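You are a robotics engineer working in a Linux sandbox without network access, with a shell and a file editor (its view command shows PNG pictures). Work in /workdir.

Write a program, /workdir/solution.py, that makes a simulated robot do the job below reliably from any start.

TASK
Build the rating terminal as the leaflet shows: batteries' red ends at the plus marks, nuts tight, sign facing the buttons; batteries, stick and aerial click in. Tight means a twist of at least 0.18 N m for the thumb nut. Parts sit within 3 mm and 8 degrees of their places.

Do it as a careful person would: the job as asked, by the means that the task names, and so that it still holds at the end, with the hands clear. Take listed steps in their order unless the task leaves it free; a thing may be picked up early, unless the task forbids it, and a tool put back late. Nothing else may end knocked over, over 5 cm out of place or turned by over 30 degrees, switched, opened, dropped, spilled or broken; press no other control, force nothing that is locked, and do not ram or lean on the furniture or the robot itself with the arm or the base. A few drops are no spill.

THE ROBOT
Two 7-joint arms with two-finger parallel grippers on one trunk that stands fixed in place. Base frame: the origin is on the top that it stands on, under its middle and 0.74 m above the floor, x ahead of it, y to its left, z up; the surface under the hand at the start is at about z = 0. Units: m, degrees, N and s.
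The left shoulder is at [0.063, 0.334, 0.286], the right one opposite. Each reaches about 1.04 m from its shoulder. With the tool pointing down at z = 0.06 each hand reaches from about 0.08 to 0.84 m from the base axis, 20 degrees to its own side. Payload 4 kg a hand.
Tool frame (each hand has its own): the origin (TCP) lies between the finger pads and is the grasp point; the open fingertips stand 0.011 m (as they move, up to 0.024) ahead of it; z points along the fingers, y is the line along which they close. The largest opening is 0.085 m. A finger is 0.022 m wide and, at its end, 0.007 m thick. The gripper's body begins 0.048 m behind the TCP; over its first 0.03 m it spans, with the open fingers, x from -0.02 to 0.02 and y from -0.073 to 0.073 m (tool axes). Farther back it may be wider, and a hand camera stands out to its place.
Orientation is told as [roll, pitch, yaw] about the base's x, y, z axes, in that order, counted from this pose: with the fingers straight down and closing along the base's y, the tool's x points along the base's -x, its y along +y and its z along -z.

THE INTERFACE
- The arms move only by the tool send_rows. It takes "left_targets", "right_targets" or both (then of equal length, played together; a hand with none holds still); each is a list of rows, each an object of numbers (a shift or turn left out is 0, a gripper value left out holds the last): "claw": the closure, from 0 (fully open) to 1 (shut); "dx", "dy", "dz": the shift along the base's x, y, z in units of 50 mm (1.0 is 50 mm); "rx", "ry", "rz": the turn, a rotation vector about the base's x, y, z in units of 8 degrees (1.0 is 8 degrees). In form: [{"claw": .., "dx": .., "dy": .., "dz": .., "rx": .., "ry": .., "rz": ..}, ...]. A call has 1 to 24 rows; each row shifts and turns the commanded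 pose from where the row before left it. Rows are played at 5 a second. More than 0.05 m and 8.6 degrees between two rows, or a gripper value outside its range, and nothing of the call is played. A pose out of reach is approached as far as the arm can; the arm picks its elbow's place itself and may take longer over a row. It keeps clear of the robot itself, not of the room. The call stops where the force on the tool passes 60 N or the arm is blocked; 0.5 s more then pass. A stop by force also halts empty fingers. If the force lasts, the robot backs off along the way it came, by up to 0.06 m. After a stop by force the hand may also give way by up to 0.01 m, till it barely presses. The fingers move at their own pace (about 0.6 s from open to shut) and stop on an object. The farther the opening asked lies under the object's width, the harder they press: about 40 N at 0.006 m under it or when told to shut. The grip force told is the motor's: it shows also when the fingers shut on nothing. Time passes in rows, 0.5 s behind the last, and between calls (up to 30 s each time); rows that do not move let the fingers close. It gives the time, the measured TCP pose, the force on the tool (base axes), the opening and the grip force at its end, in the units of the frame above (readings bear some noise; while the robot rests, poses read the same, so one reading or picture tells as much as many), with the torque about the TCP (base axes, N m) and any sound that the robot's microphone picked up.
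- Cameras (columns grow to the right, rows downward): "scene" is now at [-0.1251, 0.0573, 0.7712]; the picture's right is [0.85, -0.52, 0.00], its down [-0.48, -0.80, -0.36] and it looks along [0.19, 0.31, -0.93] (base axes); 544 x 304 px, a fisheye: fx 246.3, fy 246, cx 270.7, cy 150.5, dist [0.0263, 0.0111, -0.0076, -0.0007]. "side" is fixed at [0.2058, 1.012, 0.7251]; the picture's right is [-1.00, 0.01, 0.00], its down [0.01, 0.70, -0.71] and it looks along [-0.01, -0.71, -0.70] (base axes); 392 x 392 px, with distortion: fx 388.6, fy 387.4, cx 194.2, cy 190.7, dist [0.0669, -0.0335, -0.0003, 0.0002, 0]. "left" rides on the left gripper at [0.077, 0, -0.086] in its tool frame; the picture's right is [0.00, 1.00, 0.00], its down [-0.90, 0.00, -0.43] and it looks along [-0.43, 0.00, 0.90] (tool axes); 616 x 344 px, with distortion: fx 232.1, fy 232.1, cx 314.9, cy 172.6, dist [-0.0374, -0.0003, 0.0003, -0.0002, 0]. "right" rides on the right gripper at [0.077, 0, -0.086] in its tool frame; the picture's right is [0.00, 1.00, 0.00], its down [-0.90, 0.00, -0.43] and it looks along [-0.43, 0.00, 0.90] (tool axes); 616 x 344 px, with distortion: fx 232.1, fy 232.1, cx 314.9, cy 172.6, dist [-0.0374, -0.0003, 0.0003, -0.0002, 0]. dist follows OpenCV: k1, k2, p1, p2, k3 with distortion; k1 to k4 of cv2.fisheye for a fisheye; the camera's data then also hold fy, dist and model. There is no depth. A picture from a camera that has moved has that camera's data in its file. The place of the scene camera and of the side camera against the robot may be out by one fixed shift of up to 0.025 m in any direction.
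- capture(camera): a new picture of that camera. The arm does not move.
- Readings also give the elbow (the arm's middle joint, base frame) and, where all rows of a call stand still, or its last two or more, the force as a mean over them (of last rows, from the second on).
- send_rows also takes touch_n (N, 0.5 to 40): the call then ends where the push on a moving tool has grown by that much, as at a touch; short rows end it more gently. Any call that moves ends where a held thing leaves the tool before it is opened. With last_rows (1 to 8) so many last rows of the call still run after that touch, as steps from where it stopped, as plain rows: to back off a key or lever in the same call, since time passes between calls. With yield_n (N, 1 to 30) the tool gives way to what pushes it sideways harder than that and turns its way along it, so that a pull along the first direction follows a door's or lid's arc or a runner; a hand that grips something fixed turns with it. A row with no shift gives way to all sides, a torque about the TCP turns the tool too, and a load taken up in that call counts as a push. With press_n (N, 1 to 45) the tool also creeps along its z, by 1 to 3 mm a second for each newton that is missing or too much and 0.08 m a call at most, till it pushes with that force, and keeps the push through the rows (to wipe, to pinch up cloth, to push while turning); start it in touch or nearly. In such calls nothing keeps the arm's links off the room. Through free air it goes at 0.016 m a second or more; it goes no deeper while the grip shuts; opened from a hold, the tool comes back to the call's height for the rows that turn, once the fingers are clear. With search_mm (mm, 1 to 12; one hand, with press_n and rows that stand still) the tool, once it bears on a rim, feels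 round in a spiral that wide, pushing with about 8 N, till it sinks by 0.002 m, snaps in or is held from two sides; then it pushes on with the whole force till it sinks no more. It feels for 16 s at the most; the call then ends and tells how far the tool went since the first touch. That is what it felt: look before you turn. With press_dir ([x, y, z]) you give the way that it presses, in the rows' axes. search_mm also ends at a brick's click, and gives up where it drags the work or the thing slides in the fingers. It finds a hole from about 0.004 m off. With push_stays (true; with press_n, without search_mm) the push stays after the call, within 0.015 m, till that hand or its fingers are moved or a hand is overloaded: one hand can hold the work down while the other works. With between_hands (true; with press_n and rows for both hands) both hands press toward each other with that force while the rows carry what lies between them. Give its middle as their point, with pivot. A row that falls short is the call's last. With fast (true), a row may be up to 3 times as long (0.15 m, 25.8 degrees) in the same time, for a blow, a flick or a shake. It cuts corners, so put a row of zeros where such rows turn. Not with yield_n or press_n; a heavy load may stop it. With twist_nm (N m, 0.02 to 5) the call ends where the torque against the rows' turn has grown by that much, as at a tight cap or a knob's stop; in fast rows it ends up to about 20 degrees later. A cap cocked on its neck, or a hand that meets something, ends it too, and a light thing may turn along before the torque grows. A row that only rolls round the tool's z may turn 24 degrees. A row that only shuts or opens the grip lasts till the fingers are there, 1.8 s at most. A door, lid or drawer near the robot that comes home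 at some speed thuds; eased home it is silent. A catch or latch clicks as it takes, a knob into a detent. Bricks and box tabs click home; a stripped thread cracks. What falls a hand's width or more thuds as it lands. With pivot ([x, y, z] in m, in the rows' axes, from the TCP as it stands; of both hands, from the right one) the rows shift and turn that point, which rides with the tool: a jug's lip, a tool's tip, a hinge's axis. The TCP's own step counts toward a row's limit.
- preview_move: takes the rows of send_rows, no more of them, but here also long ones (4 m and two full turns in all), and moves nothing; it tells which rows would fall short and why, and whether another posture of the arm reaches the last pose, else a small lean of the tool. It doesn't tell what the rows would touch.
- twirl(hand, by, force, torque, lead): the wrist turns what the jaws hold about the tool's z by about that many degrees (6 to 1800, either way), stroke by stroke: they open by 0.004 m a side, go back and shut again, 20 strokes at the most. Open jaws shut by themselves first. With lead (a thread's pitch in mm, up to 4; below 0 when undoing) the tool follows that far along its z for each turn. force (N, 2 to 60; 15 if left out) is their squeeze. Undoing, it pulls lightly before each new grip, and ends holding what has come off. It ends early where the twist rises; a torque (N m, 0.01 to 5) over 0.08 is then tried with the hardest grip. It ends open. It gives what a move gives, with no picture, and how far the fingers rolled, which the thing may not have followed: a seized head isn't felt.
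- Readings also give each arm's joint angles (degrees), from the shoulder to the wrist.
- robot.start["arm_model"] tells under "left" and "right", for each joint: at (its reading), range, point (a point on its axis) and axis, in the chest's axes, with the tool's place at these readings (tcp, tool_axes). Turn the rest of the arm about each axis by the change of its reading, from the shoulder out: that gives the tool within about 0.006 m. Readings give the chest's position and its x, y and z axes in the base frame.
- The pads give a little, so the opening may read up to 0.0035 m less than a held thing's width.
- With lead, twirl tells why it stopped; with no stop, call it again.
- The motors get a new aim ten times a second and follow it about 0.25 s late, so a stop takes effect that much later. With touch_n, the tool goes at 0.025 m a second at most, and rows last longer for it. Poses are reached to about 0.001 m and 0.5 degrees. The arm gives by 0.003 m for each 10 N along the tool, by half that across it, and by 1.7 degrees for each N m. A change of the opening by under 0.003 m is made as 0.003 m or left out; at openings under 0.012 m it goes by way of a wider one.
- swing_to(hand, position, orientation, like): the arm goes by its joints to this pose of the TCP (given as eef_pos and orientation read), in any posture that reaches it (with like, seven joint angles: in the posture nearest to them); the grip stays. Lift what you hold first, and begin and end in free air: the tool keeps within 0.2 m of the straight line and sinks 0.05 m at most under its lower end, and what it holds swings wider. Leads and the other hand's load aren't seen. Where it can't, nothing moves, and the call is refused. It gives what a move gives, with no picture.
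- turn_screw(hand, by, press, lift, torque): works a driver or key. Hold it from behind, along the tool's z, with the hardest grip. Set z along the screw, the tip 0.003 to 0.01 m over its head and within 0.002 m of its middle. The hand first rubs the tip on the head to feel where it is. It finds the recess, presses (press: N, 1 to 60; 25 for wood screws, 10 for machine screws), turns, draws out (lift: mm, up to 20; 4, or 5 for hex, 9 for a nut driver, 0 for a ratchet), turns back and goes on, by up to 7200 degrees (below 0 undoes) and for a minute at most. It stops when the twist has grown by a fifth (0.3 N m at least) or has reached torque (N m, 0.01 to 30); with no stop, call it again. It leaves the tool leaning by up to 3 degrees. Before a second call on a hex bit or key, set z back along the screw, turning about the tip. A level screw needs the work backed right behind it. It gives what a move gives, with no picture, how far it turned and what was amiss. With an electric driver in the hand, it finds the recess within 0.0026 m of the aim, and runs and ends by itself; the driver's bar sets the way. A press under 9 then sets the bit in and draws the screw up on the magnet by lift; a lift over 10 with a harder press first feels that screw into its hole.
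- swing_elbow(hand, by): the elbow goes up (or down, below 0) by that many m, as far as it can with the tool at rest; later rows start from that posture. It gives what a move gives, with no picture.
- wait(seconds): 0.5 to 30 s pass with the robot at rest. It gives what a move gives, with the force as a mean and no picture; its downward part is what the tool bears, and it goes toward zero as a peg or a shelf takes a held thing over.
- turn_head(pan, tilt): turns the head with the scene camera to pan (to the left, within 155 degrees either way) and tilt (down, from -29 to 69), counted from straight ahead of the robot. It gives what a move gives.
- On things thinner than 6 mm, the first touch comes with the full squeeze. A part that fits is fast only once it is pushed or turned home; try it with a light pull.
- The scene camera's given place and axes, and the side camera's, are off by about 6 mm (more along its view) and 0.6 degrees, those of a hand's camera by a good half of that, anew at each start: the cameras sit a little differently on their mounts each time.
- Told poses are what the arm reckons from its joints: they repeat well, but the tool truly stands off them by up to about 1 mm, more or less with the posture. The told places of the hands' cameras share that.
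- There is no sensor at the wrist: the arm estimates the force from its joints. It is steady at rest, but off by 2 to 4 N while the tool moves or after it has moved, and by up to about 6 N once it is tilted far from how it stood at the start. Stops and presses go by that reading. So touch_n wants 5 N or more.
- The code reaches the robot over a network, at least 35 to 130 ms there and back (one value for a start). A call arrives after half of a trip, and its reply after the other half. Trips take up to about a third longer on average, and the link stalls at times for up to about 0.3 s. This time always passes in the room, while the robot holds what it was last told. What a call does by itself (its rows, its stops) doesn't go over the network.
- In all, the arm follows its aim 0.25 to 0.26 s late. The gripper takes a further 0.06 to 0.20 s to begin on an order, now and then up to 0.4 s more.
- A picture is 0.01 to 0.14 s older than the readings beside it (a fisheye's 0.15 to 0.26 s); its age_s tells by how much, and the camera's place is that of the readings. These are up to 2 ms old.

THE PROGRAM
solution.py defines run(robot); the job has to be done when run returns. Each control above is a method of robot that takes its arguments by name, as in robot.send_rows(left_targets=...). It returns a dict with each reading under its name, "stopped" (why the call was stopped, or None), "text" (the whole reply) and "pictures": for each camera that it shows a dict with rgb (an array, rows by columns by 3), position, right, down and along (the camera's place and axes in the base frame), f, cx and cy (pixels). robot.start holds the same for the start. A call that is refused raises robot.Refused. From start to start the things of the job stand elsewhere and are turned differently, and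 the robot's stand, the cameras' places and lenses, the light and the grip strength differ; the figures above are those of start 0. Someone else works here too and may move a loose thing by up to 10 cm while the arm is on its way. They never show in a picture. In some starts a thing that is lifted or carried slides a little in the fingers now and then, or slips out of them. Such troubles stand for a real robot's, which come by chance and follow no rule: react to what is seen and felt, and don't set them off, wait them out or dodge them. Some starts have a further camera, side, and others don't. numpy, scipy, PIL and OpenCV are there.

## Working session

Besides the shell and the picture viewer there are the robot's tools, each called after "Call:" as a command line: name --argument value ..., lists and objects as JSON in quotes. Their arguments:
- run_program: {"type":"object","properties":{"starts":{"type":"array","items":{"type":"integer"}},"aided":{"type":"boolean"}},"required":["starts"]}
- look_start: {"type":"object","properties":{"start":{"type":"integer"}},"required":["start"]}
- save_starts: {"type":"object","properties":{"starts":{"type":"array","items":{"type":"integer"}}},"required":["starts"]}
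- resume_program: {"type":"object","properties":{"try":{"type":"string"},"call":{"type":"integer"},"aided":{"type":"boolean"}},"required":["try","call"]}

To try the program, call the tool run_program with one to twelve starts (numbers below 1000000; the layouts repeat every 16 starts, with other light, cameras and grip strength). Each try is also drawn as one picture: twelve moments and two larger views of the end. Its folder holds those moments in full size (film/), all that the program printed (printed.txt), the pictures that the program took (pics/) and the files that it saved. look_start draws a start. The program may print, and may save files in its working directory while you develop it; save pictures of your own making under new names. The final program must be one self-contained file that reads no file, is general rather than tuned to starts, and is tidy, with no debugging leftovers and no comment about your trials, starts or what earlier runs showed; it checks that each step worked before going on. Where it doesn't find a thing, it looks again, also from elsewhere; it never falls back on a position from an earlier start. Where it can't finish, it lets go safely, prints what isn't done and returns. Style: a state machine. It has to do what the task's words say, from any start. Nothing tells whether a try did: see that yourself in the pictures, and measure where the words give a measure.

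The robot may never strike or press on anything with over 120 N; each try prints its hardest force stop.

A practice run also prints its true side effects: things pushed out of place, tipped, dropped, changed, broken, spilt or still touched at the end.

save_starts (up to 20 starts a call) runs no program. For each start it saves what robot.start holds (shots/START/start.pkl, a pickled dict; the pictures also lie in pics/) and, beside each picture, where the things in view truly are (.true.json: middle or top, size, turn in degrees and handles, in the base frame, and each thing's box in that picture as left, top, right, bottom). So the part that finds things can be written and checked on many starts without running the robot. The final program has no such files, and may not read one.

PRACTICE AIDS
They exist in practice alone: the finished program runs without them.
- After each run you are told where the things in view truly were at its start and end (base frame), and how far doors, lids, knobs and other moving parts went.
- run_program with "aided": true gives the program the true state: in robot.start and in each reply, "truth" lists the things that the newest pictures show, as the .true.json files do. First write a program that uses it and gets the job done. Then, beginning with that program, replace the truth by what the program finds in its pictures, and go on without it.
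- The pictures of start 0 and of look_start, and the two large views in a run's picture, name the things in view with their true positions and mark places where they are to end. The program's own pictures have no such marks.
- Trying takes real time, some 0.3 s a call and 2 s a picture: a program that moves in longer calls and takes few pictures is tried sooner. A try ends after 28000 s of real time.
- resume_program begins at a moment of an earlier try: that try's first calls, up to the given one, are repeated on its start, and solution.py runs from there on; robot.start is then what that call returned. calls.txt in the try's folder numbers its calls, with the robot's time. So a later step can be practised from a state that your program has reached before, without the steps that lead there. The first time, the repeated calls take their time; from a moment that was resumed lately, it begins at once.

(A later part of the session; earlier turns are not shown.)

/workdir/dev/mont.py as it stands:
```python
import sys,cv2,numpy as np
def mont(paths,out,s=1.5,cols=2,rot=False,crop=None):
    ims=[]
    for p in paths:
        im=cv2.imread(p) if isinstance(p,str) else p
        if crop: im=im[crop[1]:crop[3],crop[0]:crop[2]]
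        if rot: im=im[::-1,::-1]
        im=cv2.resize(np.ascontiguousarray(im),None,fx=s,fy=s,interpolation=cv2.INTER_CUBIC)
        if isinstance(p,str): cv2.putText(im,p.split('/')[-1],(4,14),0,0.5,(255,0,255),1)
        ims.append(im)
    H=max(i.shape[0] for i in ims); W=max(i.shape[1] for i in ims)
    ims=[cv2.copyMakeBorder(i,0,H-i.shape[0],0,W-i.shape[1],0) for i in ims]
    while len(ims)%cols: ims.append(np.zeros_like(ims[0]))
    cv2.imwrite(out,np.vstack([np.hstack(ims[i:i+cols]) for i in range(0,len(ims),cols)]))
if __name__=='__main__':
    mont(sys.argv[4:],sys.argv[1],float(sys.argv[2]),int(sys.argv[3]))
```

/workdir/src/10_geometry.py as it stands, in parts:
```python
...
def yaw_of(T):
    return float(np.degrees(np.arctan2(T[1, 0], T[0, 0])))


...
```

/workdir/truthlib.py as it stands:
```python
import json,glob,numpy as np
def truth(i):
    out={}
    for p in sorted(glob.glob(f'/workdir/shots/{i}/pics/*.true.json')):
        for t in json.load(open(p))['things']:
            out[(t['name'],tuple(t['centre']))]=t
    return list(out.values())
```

View /workdir/v/a.png

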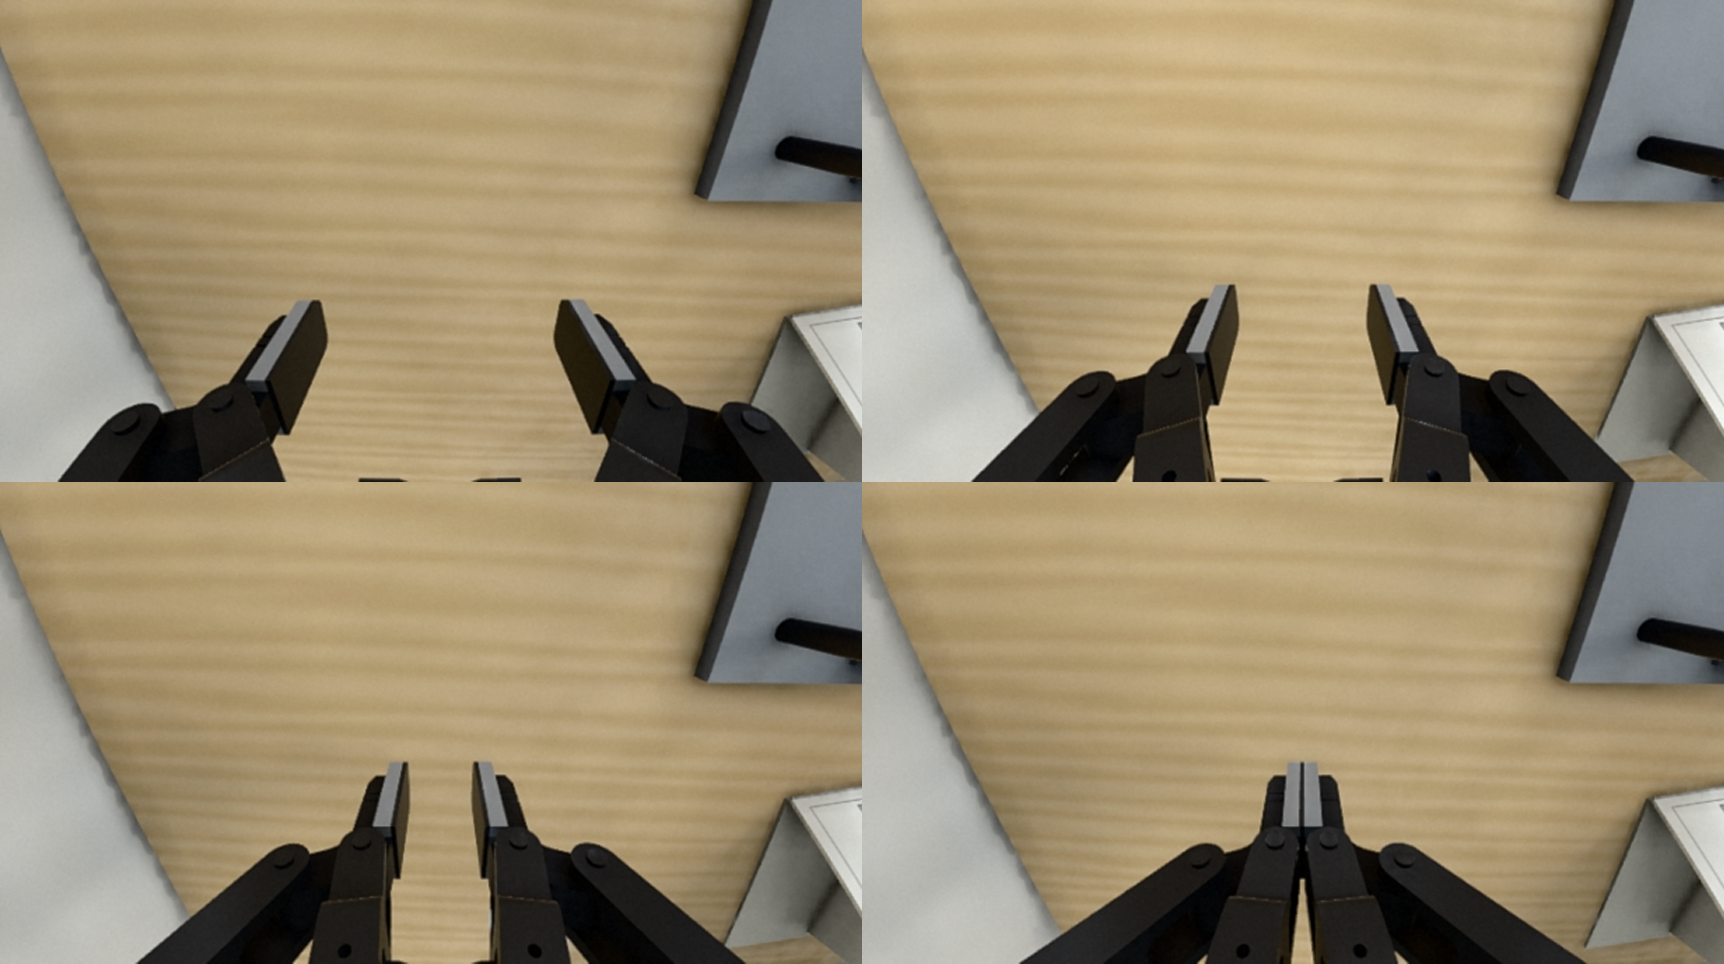

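View /workdir/v/b.png

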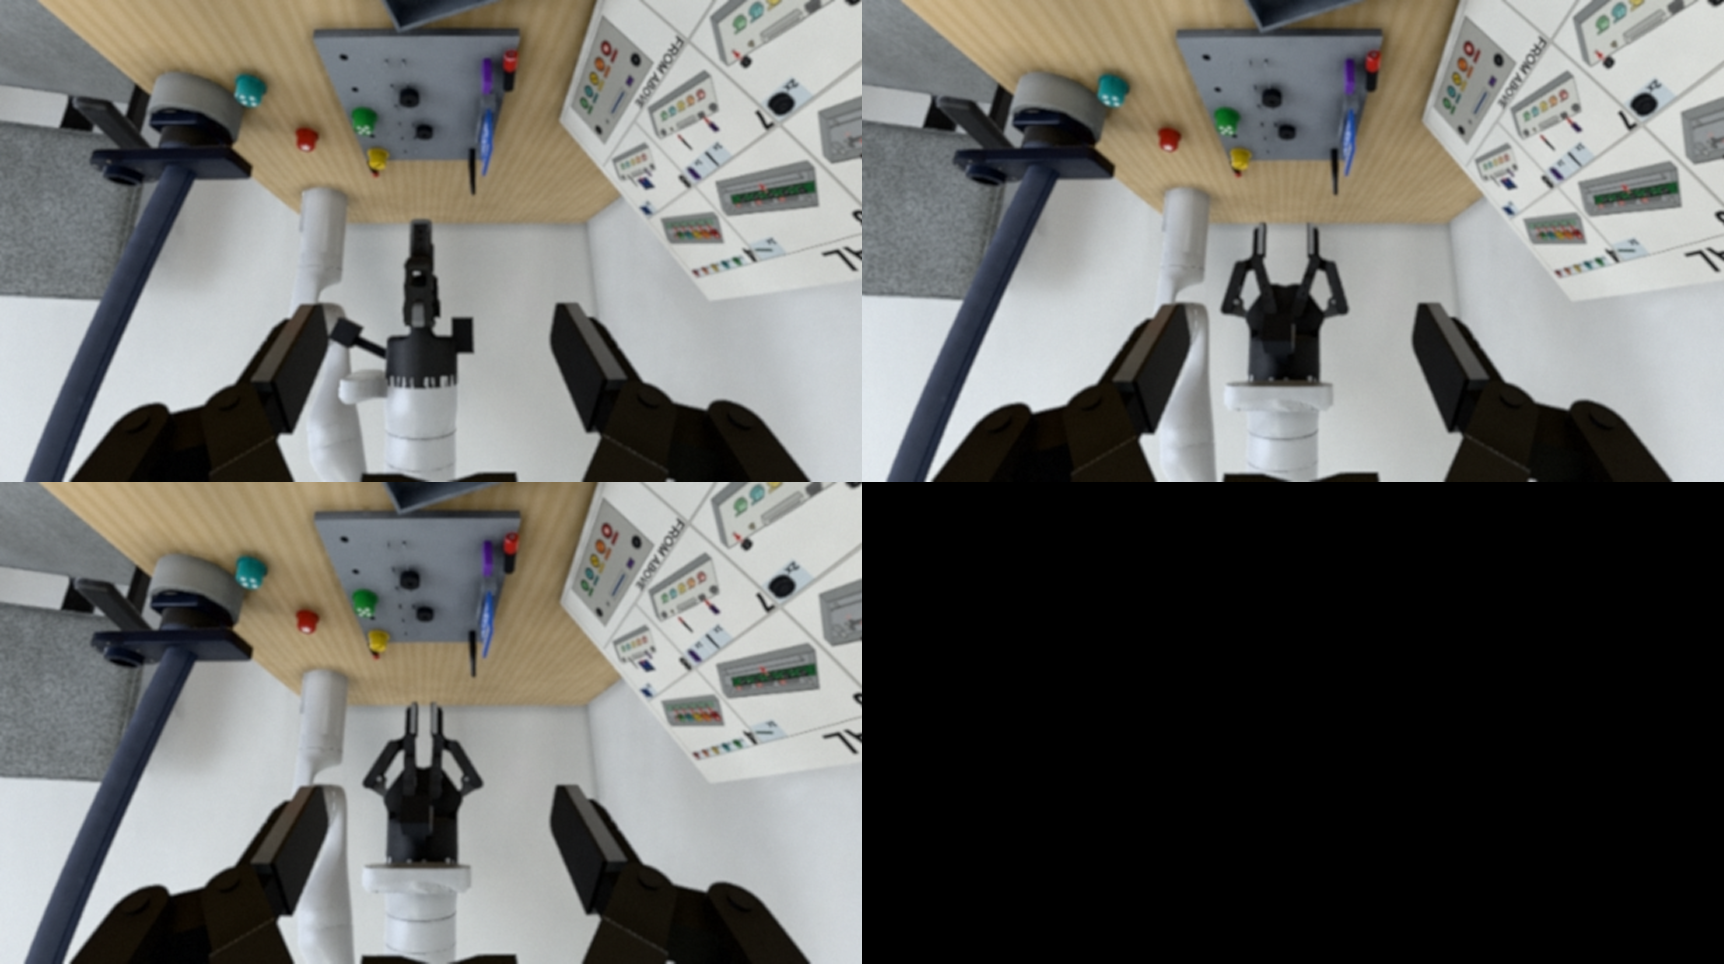

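```bash
cd /workdir/dev && python -c "
import pickle,numpy as np,cv2
from mont import mont
L=pickle.load(open('../runs/003_start0/log.pkl','rb'))
for i,e in enumerate(L): c=e['cam']; print(i,e['tag'],c,np.round(e['pic']['position'],3),np.round(e['pic']['along'],2))
import sys; sys.path.insert(0,'..')
from truthlib import truth
for t in truth(0): print(t)
"; cat g2.py | head -30; cat g3.py
```

```text
0 leaf right [0.293 0.149 0.345] [ 0.77  0.   -0.64]
1 leaf right [0.374 0.089 0.284] [ 0.77  0.   -0.64]
2 leaf right [0.373 0.24  0.285] [ 0.77 -0.   -0.64]
3 leaf right [0.344 0.239 0.206] [ 0.77  0.   -0.63]
4 leaf right [0.343 0.09  0.205] [ 0.77 -0.   -0.64]
5 case right [0.228 0.245 0.186] [ 0.4   0.14 -0.9 ]
6 case right [0.266 0.245 0.155] [ 0.4   0.14 -0.9 ]
7 case right [0.293 0.252 0.216] [ 0.15  0.06 -0.99]
8 tray right [ 0.224 -0.02   0.226] [ 0.43  0.   -0.9 ]
9 tray right [ 0.142 -0.021  0.185] [ 0.43 -0.   -0.9 ]
10 tray right [ 0.219 -0.02   0.154] [ 0.71  0.   -0.71]
11 board left [0.284 0.579 0.166] [ 0.43 -0.   -0.9 ]
12 plate left [0.166 0.668 0.205] [ 0.2  -0.38 -0.9 ]
13 plate left [0.165 0.668 0.155] [ 0.19 -0.39 -0.9 ]
{'name': 'terminal case', 'centre': [0.303, 0.271, 0.022], 'size': [0.27, 0.14, 0.044], 'yaw': -71.0, 'tilt': 0, 'foot_top_z': [0.0, 0.044], 'box': [108, 149, 187, 236]}
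{'name': 'switch board', 'centre': [0.373, 0.579, 0.02], 'size': [0.236, 0.042, 0.012], 'yaw': -92.0, 'tilt': 0, 'foot_top_z': [0.014, 0.026], 'box': [75, 246, 118, 351]}
{'name': 'face plate', 'centre': [0.183, 0.601, 0.024], 'size': [0.27, 0.14, 0.02], 'yaw': -153.0, 'tilt': 0, 'foot_top_z': [0.014, 0.034], 'box': [116, 251, 268, 365]}
{'name': 'one-star button', 'centre': [0.114, -0.076, 0.015], 'size': [0.035, 0.035, 0.03], 'yaw': -27.0, 'tilt': 0, 'foot_top_z': [0.0, 0.031], 'box': [206, 108, 216, 119]}
{'name': 'two-star button', 'centre': [0.145, 0.188, 0.015], 'size': [0.035, 0.035, 0.03], 'yaw': 175.0, 'tilt': 0, 'foot_top_z': [0.0, 0.031], 'box': [197, 160, 211, 174]}
{'name': 'three-star button', 'centre': [0.215, -0.125, 0.02], 'size': [0.035, 0.035, 0.03], 'yaw': -90.0, 'tilt': 0, 'foot_top_z': [0.005, 0.036], 'box': [175, 99, 185, 109]}
{'name': 'four-star button', 'centre': [0.087, 0.032, 0.015], 'size': [0.035, 0.035, 0.03], 'yaw': 72.0, 'tilt': 0, 'foot_top_z': [0.0, 0.031], 'box': [216, 127, 227, 139]}
{'name': 'five-star button', 'centre': [0.215, -0.025, 0.02], 'size': [0.035, 0.035, 0.03], 'yaw': -90.0, 'tilt': 0, 'foot_top_z': [0.005, 0.036], 'box': [174, 116, 185, 128]}
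{'name': 'counter sign', 'centre': [0.38, -0.025, 0.05], 'size': [0.07, 0.004, 0.075], 'yaw': -90.0, 'tilt': 0, 'foot_top_z': [0.012, 0.087], 'box': [122, 98, 129, 127]}
{'name': 'battery', 'centre': [0.138, 0.246, 0.007], 'size': [0.049, 0.014, 0.014], 'yaw': -24.0, 'tilt': 100, 'foot_top_z': [-0.001, 0.015], 'box': [198, 178, 217, 188]}
{'name': 'battery', 'centre': [0.397, 0.06, 0.019], 'size': [0.049, 0.014, 0.014], 'yaw': 98.0, 'tilt': 0, 'foot_top_z': [0.012, 0.026], 'box': [116, 132, 121, 146]}
{'name': 'battery', 'centre': [0.194, -0.188, 0.007], 'size': [0.049, 0.014, 0.014], 'yaw': -90.0, 'tilt': 0, 'foot_top_z': [0.0, 0.014], 'box': [184, 93, 188, 103]}
{'name': 'thumb nut', 'centre': [0.281, 0.02, 0.019], 'size': [0.026, 0.026, 0.014], 'yaw': -9.0, 'tilt': 3, 'foot_top_z': [0.011, 0.027], 'box': [154, 127, 162, 134]}
{'name': 'thumb nut', 'centre': [0.296, -0.053, 0.019], 'size': [0.026, 0.026, 0.014], 'yaw': -127.0, 'tilt': 0, 'foot_top_z': [0.012, 0.026], 'box': [151, 114, 159, 120]}
{'name': 'memory stick', 'centre': [0.37, 0.065, 0.025], 'size': [0.018, 0.009, 0.042], 'yaw': -90.0, 'tilt': 0, 'foot_top_z': [0.004, 0.046], 'box': [125, 131, 129, 143]}
{'name': 'aerial', 'centre': [0.37, -0.115, 0.052], 'size': [0.013, 0.013, 0.08], 'yaw': -90.0, 'tilt': 0, 'foot_top_z': [0.012, 0.092], 'box': [130, 87, 136, 110]}
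from ba import *
from mont import mont
L=pickle.load(open('L004.pkl','rb'))
V=[View(l['pic'],NOMINAL_MOUNT,0.085) for l in L]
GREY=(135,145,160); FLOOR=(100,108,118); BLACK=(40,40,40); STEEL=(215,215,215)
def case(p,lvl=2):
    w=p['w'];h=p['h'];f=p['f']
    S=[box(0,s*(70-w/2),270,w,0,h,GREY,'all') for s in(-1,1)]+[box(s*(135-w/2),0,w,140-2*w,0,h,GREY,'all') for s in (-1,1)]+[box(0,0,264,134,0,f,FLOOR,None)]
    for k in(-1,0,1):
        x=k*p['pitch']
        S+=[patch(x-p['mx'],p['my'],p['ml'],p['mw'],f,(240,240,240)),patch(x+p['mx'],p['my'],p['ml'],p['mw'],f,(230,80,60)),patch(x+p['mx'],p['my'],p['mw'],p['ml'],f,(230,80,60))]
        if lvl>0:
            S+=[box(x,p['by'],p['bl'],p['bw'],f,p['bh'],BLACK)]
            for a in(-1,1):
                S+=[box(x+a*p['cx'],p['by'],p['ct'],p['cw'],f,p['ch']-0.1,(70,78,92),None),patch(x+a*p['cx'],p['by'],p['ct'],p['cw'],p['ch']-0.05,STEEL)]
                S+=[box(x+a*p['kx'],p['by']+b*p['ky'],p['kl'],p['kw'],f,p['kh'],BLACK) for b in(-1,1)]
    if lvl>0:
        S+=[box(0,y,p['rl'],p['rw'],f,p['rh'],(125,135,146),'top') for y in(p['r1'],p['r2'])]
        for a in(-1,1):
            S+=[rod(a*p['sx'],p['sy'],p['sr'],f,p['sh']-0.1,(70,78,92),'upper'),rod(a*p['sx'],p['sy'],p['sr'],p['sh']-0.1,p['sh'],GREY,'top'),rod(a*p['sx'],p['sy'],p['tr'],p['sh'],p['th'],STEEL),rod(a*p['px'],p['py'],p['pr'],f,p['ph'],(85,92,105))]
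    return Shape(S)
hand=Shape([box(0,s*60,34,42,-60,14,UNSEEN,None) for s in (-1,1)])
oth=lambda v:[(hand,v.tool)]
par=dict(w=3,h=29.5,f=8,pitch=67,mx=20,my=16.5,ml=9,mw=2.4,by=36,bl=36,bw=8,bh=11,cx=27,ct=2,cw=10,ch=20,kx=18,ky=9,kl=6,kw=3,kh=17,rl=240,rw=6,rh=11,r1=-17,r2=-47,sx=115,sy=36,sr=7,sh=30,tr=3,th=42,px=111,py=-32,pr=2.2,ph=19)
par,T,M,E=bundle(V[:17],lambda p:case(p,0),par,['w','h','f','pitch','mx','my','ml','mw'],level(.303,.271,0,-71),NOMINAL_MOUNT,oth,spans=(10,8,8,6,4,3,2,2,1.5,1.5),pose_sig=(1,1,1e-4,1e-4,1e-4,1))
par,T,M,E=bundle(V[:17],case,par,list(par),T,M,oth,spans=(4,3,3,2,2,1.5,1.5),pose_sig=(1,1,1e-4,1e-4,1e-4,1))
pickle.dump((T,M,[v.tool for v in V[:17]],par),open('case0.pkl','wb'))
mont([draw(V[i],[(V[i].project(carry(T,E[i].points)),(0,255,0))],3,c) for i,c in ((12,(100,20,620,260)),(15,(180,20,616,260)))],'../v/a.png',1,1)
from ba import *
from mont import mont
L=pickle.load(open('L004.pkl','rb'))
V=[View(l['pic'],NOMINAL_MOUNT,0.085) for l in L]
WHITE=(225,228,228); BLACK=(40,40,40)
COL=[(200,35,30),(230,120,20),(235,205,40),(25,155,165),(45,165,60)]
def plate(p,lvl=1):
    t=p['t']
    bores=[(k*p['pitch'],p['hy'],p['hr']) for k in range(-2,3)]+[(a*p['sx'],p['sy'],p['sr']) for a in(-1,1)]
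    S=[box(0,0,270,140,0,t,WHITE,'all',bores if lvl else ())]
    if lvl:
        S+=[patch((k-2)*p['pitch'],p['cy'],p['cl'],p['cw'],t,COL[k]) for k in range(5)]
        S+=[box(0,p['by'],p['bl'],p['bw'],t,p['bh'],WHITE),patch(0,p['ly'],p['ll'],p['lw'],p['bh'],BLACK)]
        S+=[box(p['ux'],p['uy'],p['ul'],p['uw'],t,p['uh'],(50,50,50),'all'),patch(p['vx'],p['vy'],p['vl'],p['vw'],p['uh'],(5,5,5))]
        S+=[rod(p['ax'],p['ay'],p['ar'],t,p['ah'],(170,130,20),'all'),rod(p['ax'],p['ay'],p['pr'],p['ah'],p['ph'],(210,170,60))]
    return Shape(S)
hand=Shape([box(0,s*60,34,42,-60,14,UNSEEN,None) for s in (-1,1)])
oth=lambda v:[(hand,v.tool)]
par=dict(t=4,pitch=40,hy=-32,hr=15,sx=113,sy=36,sr=3.3,cy=-6,cl=30,cw=8,by=46,bl=84,bw=18,bh=20,ly=46,ll=72,lw=5,ux=-62,uy=46,ul=22,uw=14,uh=15,vx=-62,vy=46,vl=13,vw=5.5,ax=62,ay=46,ar=6.5,ah=8,pr=2.5,ph=16)
W=V[17:28]
par,T,M,E=bundle(W,lambda p:plate(p,0),par,[],level(.183,.601,0.014,-153),NOMINAL_MOUNT,oth,spans=(12,10,8,6,4,3,2,2,1.5,1.5),pose_sig=(1,1,3e-4,1e-2,1e-2,1))
cv2.imwrite('../v/b.png',np.vstack([ortho(V[25],T,4,(-145,145),(-75,75),0.2),ortho(V[25],T,20,(-145,145),(20,75),0.2)]))
par,T,M,E=bundle(W,plate,par,list(par),T,M,oth,spans=(6,5,4,3,3,2,2,1.5,1.5),pose_sig=(1,1,3e-4,1e-2,1e-2,1))
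pickle.dump((T,M,[v.tool for v in W],par),open('plate0.pkl','wb'))
mont([draw(W[i],[(W[i].project(carry(T,E[i].points)),(0,255,0))],3,c) for i,c in ((8,(100,80,580,290)),(10,(180,20,416,320)))],'../v/a.png',1,2)
def board(p):
    t=p['t']
    S=[box(0,0,236,42,0,t,(35,130,60),'all',[(a*p['hx'],0,p['hr']) for a in(-1,1)])]
    S+=[rod(k*p['pitch'],0,p['sr'],t,p['sh'],(55,55,60),'all',p['br']) for k in range(-2,3)]
    S+=[box((k-1.5)*p['pitch'],a*p['cy'],p['cl'],p['cw'],t,p['ch'],(50,52,55)) for k in range(4) for a in (-1,1)]
    S+=[patch(0,a*p['gy'],p['gl'],p['gw'],t,(175,165,70)) for a in (-1,1)]
    return Shape(S)
par=dict(t=3,hx=110,hr=2.7,pitch=40,sr=9,sh=12,br=4,cy=11,cl=8,cw=5,ch=4,gy=17,gl=200,gw=3)
W=V[28:32]+[V[25]]
par,T,M,E=bundle(W,board,par,list(par),level(.373,.579,0.014,-92),M,oth,spans=(6,5,4,3,3,2,2,1.5,1.5),pose_sig=(1,1,3e-4,1e-2,1e-2,1),fit_mount=False)
mont([draw(W[i],[(W[i].project(carry(T,E[i].points)),(0,255,0))],3,c) for i,c in ((0,(100,150,580,250)),(3,(250,0,350,320)))],'../v/c.png',1,2)
```

```bash
cd /workdir/dev && python -c "
import pickle,numpy as np,cv2
from mont import mont
L=pickle.load(open('../runs/003_start0/log.pkl','rb'))
mont([L[i]['pic']['rgb'][::-1,::-1,::-1] for i in (1,2,3,4)],'../v/a.png',1.6,2)
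mont([L[i]['pic']['rgb'][::-1,::-1,::-1] for i in (9,10,6,13)],'../v/b.png',1.6,2)
"
```

```text
(no output)
```

View /workdir/v/a.png

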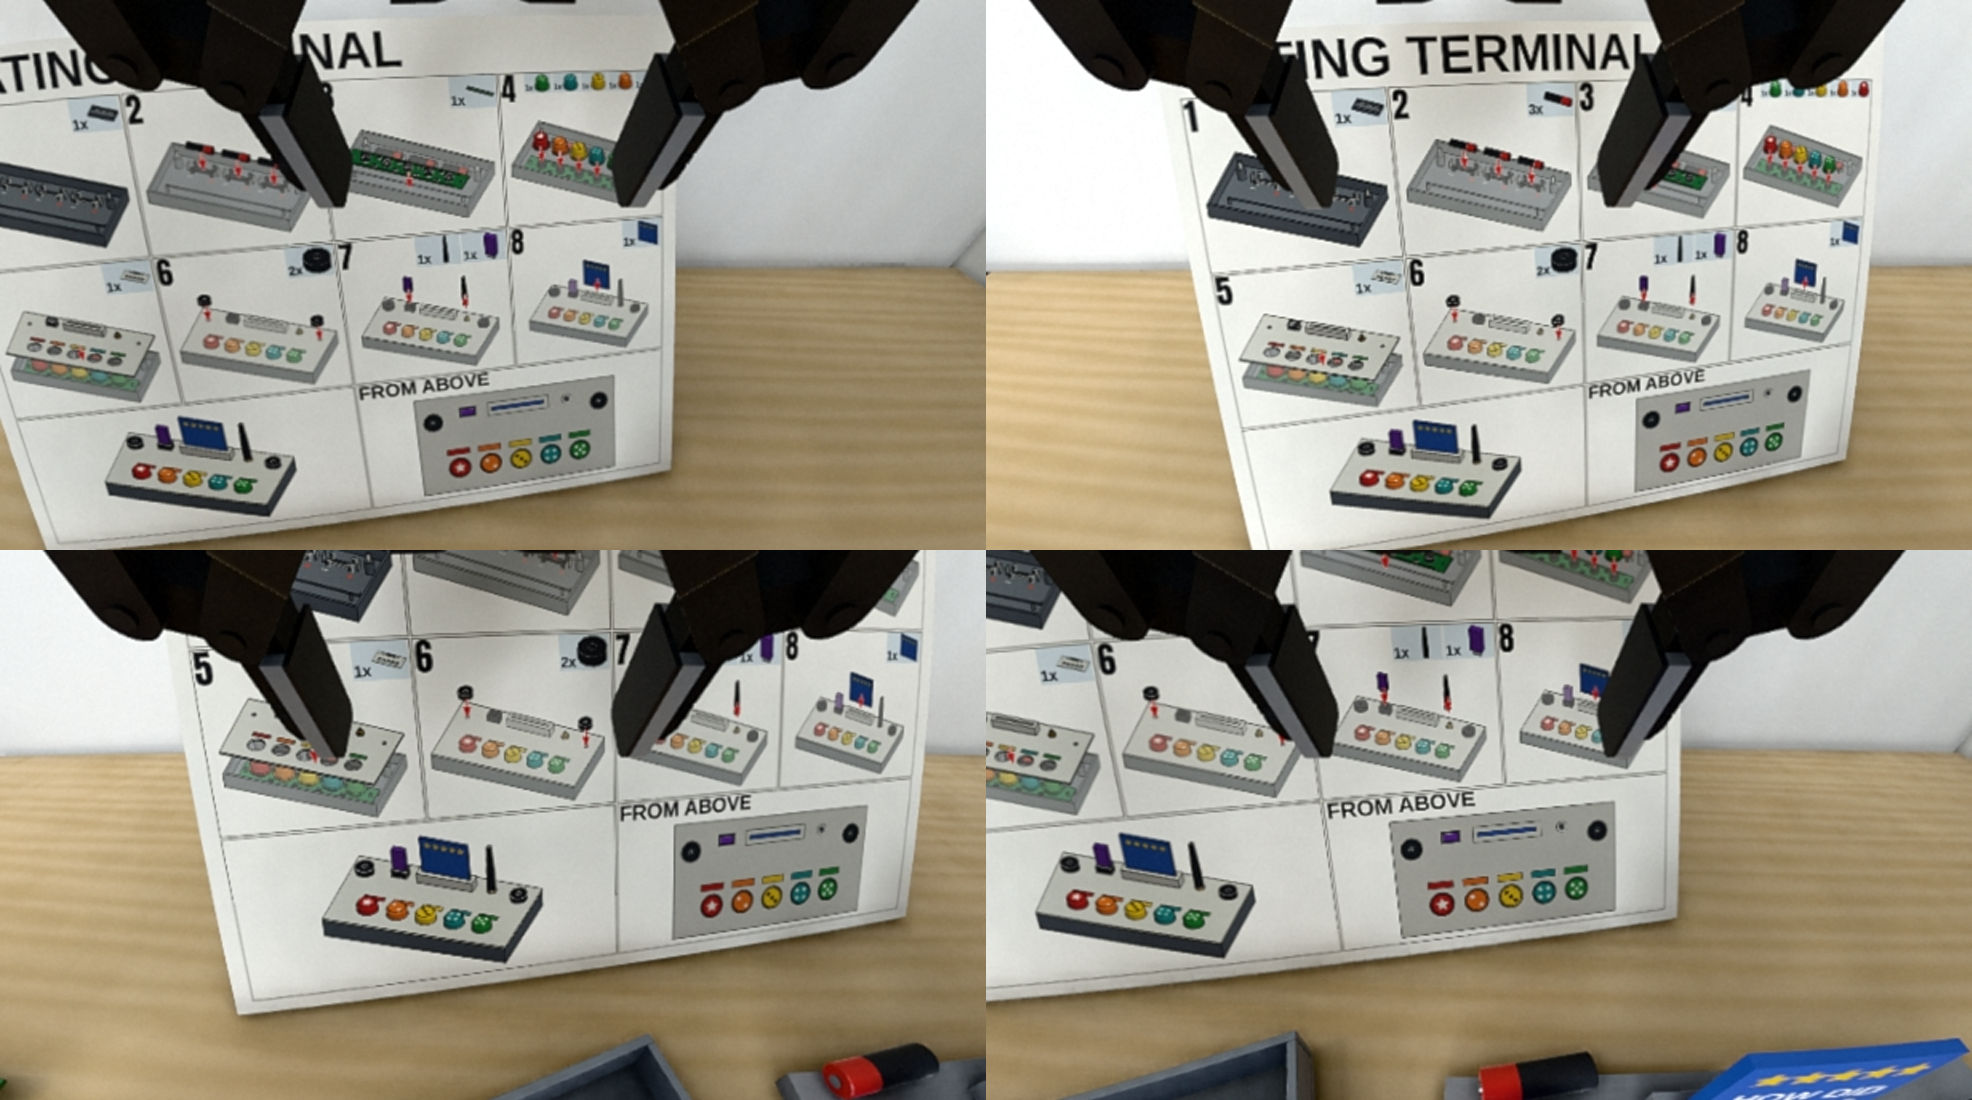

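View /workdir/v/b.png

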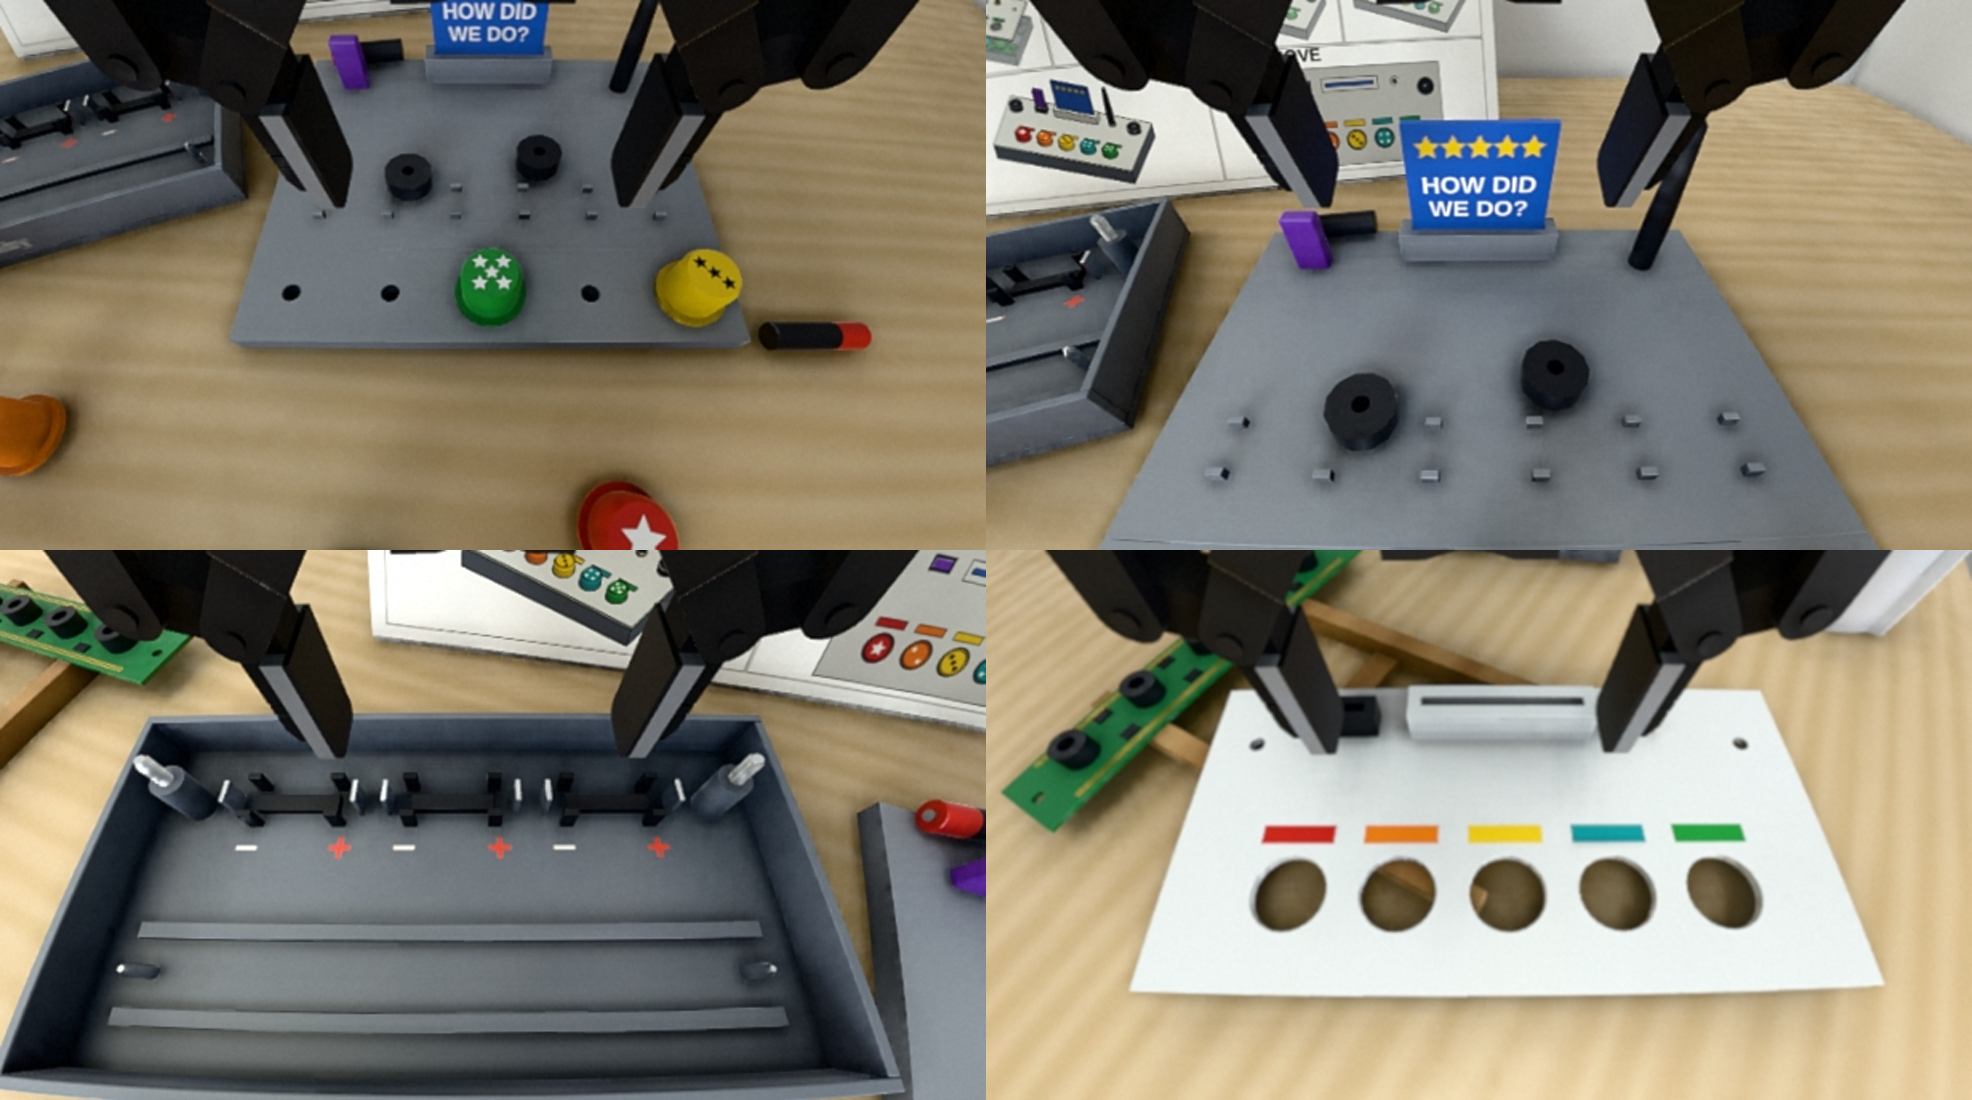

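```bash
cd /workdir/dev && python -c "
from lib0 import *
T,M,tools,par=pickle.load(open('case0.pkl','rb')); print(T[:3,3],yaw_of(T)); print({k:round(v,2) for k,v in par.items()})
T,M,tools,par=pickle.load(open('plate0.pkl','rb')); print(T[:3,3],yaw_of(T)); print({k:round(v,2) for k,v in par.items()})
s=pickle.load(open('../shots/0/start.pkl','rb'))
print(s.keys())
for h in('left','right'): print(h,[(j['at'],j['range']) for j in s['arm_model'][h]['joints']] if 'joints' in s['arm_model'][h] else s['arm_model'][h])
L=pickle.load(open('../runs/005_start0/log.pkl','rb')); print(L[14]['read']['text']); print(L[14]['read'].keys())
"
```

```text
[0.301 0.271 0.   ] -71.13098734034895
{'w': np.float64(3.8), 'h': np.float64(28.7), 'f': np.float64(7.25), 'pitch': np.float64(67.15), 'mx': np.float64(20.04), 'my': np.float64(16.11), 'ml': np.float64(9.26), 'mw': np.float64(2.64), 'by': np.float64(36.16), 'bl': np.float64(36.0), 'bw': np.float64(8.15), 'bh': np.float64(10.51), 'cx': np.float64(27.35), 'ct': np.float64(2.32), 'cw': np.float64(10.25), 'ch': np.float64(20.64), 'kx': np.float64(18.04), 'ky': np.float64(9.02), 'kl': np.float64(5.67), 'kw': np.float64(2.66), 'kh': np.float64(18.12), 'rl': np.float64(236.61), 'rw': np.float64(5.91), 'rh': np.float64(10.68), 'r1': np.float64(-19.05), 'r2': np.float64(-49.15), 'sx': np.float64(113.35), 'sy': np.float64(36.25), 'sr': np.float64(7.08), 'sh': np.float64(28.82), 'tr': np.float64(2.39), 'th': np.float64(42.64), 'px': np.float64(110.84), 'py': np.float64(-32.15), 'pr': np.float64(0.96), 'ph': np.float64(18.91)}
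[0.183 0.6   0.014] -153.00089480656428
{'t': np.float64(5.11), 'pitch': np.float64(42.08), 'hy': np.float64(-34.06), 'hr': np.float64(14.7), 'sx': np.float64(113.15), 'sy': np.float64(36.01), 'sr': np.float64(3.27), 'cy': np.float64(-10.13), 'cl': np.float64(29.91), 'cw': np.float64(7.78), 'by': np.float64(44.99), 'bl': np.float64(82.3), 'bw': np.float64(19.95), 'bh': np.float64(20.95), 'ly': np.float64(46.05), 'll': np.float64(70.93), 'lw': np.float64(4.71), 'ux': np.float64(-63.27), 'uy': np.float64(46.09), 'ul': np.float64(20.52), 'uw': np.float64(13.52), 'uh': np.float64(17.98), 'vx': np.float64(-62.55), 'vy': np.float64(46.05), 'vl': np.float64(12.73), 'vw': np.float64(5.27), 'ax': np.float64(63.1), 'ay': np.float64(46.55), 'ar': np.float64(4.69), 'ah': np.float64(10.82), 'pr': np.float64(4.29), 'ph': np.float64(18.01)}
dict_keys(['stopped', 'text', 'time', 'left_eef_pos', 'left_orientation', 'left_wrist_force', 'left_torque', 'left_grip_width', 'left_grasp_force', 'left_joint angles', 'left_elbow', 'right_eef_pos', 'right_orientation', 'right_wrist_force', 'right_torque', 'right_grip_width', 'right_grasp_force', 'right_joint angles', 'right_elbow', 'chest position', 'chest axes', 'head pan, tilt', 'pictures', 'arm_model'])
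left {'at': [33.63, 12.21, 54.92, 90.25, -10.1, 82.64, -158.02], 'range': [[-175.0, 175.0], [-126.0, 126.0], [-175.0, 175.0], [2.0, 145.0], [-175.0, 175.0], [-117.0, 117.0], [-175.0, 175.0]], 'point': [[0.06, 0.33, -0.1283], [0.063, 0.3345, 0.0], [0.1035, 0.3152, 0.2057], [0.1428, 0.2846, 0.4102], [0.3368, 0.3561, 0.3829], [0.4343, 0.3952, 0.3695], [0.4348, 0.395, 0.2021]], 'axis': [[0.0, 0.0, -1.0], [0.5538, 0.8327, 0.0], [0.176, -0.1171, 0.9774], [-0.3478, 0.9215, 0.173], [0.9201, 0.3709, -0.1258], [-0.374, 0.9274, -0.001], [0.0025, -0.0001, -1.0]], 'slides': [False, False, False, False, False, False, False], 'tcp': [0.4352, 0.395, 0.06], 'tool_axes': [[-1.0, 0.0003, -0.0025], [0.0003, 1.0, -0.0001], [0.0025, -0.0001, -1.0]]}
right {'at': [41.09, 19.06, -4.47, 84.28, 1.38, 76.82, 134.37], 'range': [[-175.0, 175.0], [-126.0, 126.0], [-175.0, 175.0], [2.0, 145.0], [-175.0, 175.0], [-117.0, 117.0], [-175.0, 175.0]], 'point': [[0.06, -0.33, -0.1283], [0.0635, -0.3341, 0.0], [0.1195, -0.2937, 0.1989], [0.1667, -0.2441, 0.3979], [0.304, -0.0945, 0.3502], [0.3759, -0.0207, 0.3259], [0.3753, -0.0205, 0.1584]], 'axis': [[0.0, 0.0, 1.0], [-0.6573, 0.7537, 0.0], [-0.2461, -0.2146, -0.9452], [-0.7108, 0.703, 0.0255], [-0.6802, -0.6961, 0.2296], [-0.7149, 0.6992, 0.002], [0.0026, -0.0003, 1.0]], 'slides': [False, False, False, False, False, False, False], 'tcp': [0.375, -0.0205, 0.0164], 'tool_axes': [[-1.0, 0.0, 0.0026], [0.0, 1.0, 0.0003], [-0.0026, 0.0003, -1.0]]}
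time: 55.8
left_eef_pos: [0.3598, 0.5501, 0.2997]
left_orientation: [-0.3, 0.0, -0.1]
left_wrist_force: [-1.7, -1.8, 1.5]
left_mean force: [-1.89, -1.83, 1.68]
left_torque: [0.18, -0.33, -0.04]
left_grip_width: 0.0852
left_grasp_force: 0.2
left_joint angles: [13.9, 15.1, 64.6, 98.5, -14.3, 75.5, -126.3]
left_elbow: [0.174, 0.3111, 0.6898]
right_eef_pos: [0.3669, 0.2935, 0.0396]
right_orientation: [-0.3, 0.2, -71.0]
right_wrist_force: [2.0, 1.2, 1.6]
right_mean force: [1.79, 0.97, 0.79]
right_torque: [-0.25, 0.25, -0.08]
right_grip_width: 0.0041
right_grasp_force: 36.8
right_joint angles: [62.2, 69.3, -5.0, 36.9, 4.5, 74.0, 43.8]
right_elbow: [0.248, 0.0152, 0.435]
right joints allow a turn about the tool's z of: [230.0, -140.0]
chest position: [0.0001, -0.0, 0.2858]
chest axes: [[1.0, 0.0, 0.0], [0.0, 1.0, 0.0], [0.0, 0.0, 1.0]]
head pan, tilt: [58.6, 68.8]
dict_keys(['stopped', 'text', 'time', 'left_eef_pos', 'left_orientation', 'left_wrist_force', 'left_mean force', 'left_torque', 'left_grip_width', 'left_grasp_force', 'left_joint angles', 'left_elbow', 'right_eef_pos', 'right_orientation', 'right_wrist_force', 'right_mean force', 'right_torque', 'right_grip_width', 'right_grasp_force', 'right_joint angles', 'right_elbow', "right joints allow a turn about the tool's z of", 'chest position', 'chest axes', 'head pan, tilt', 'truth'])
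```

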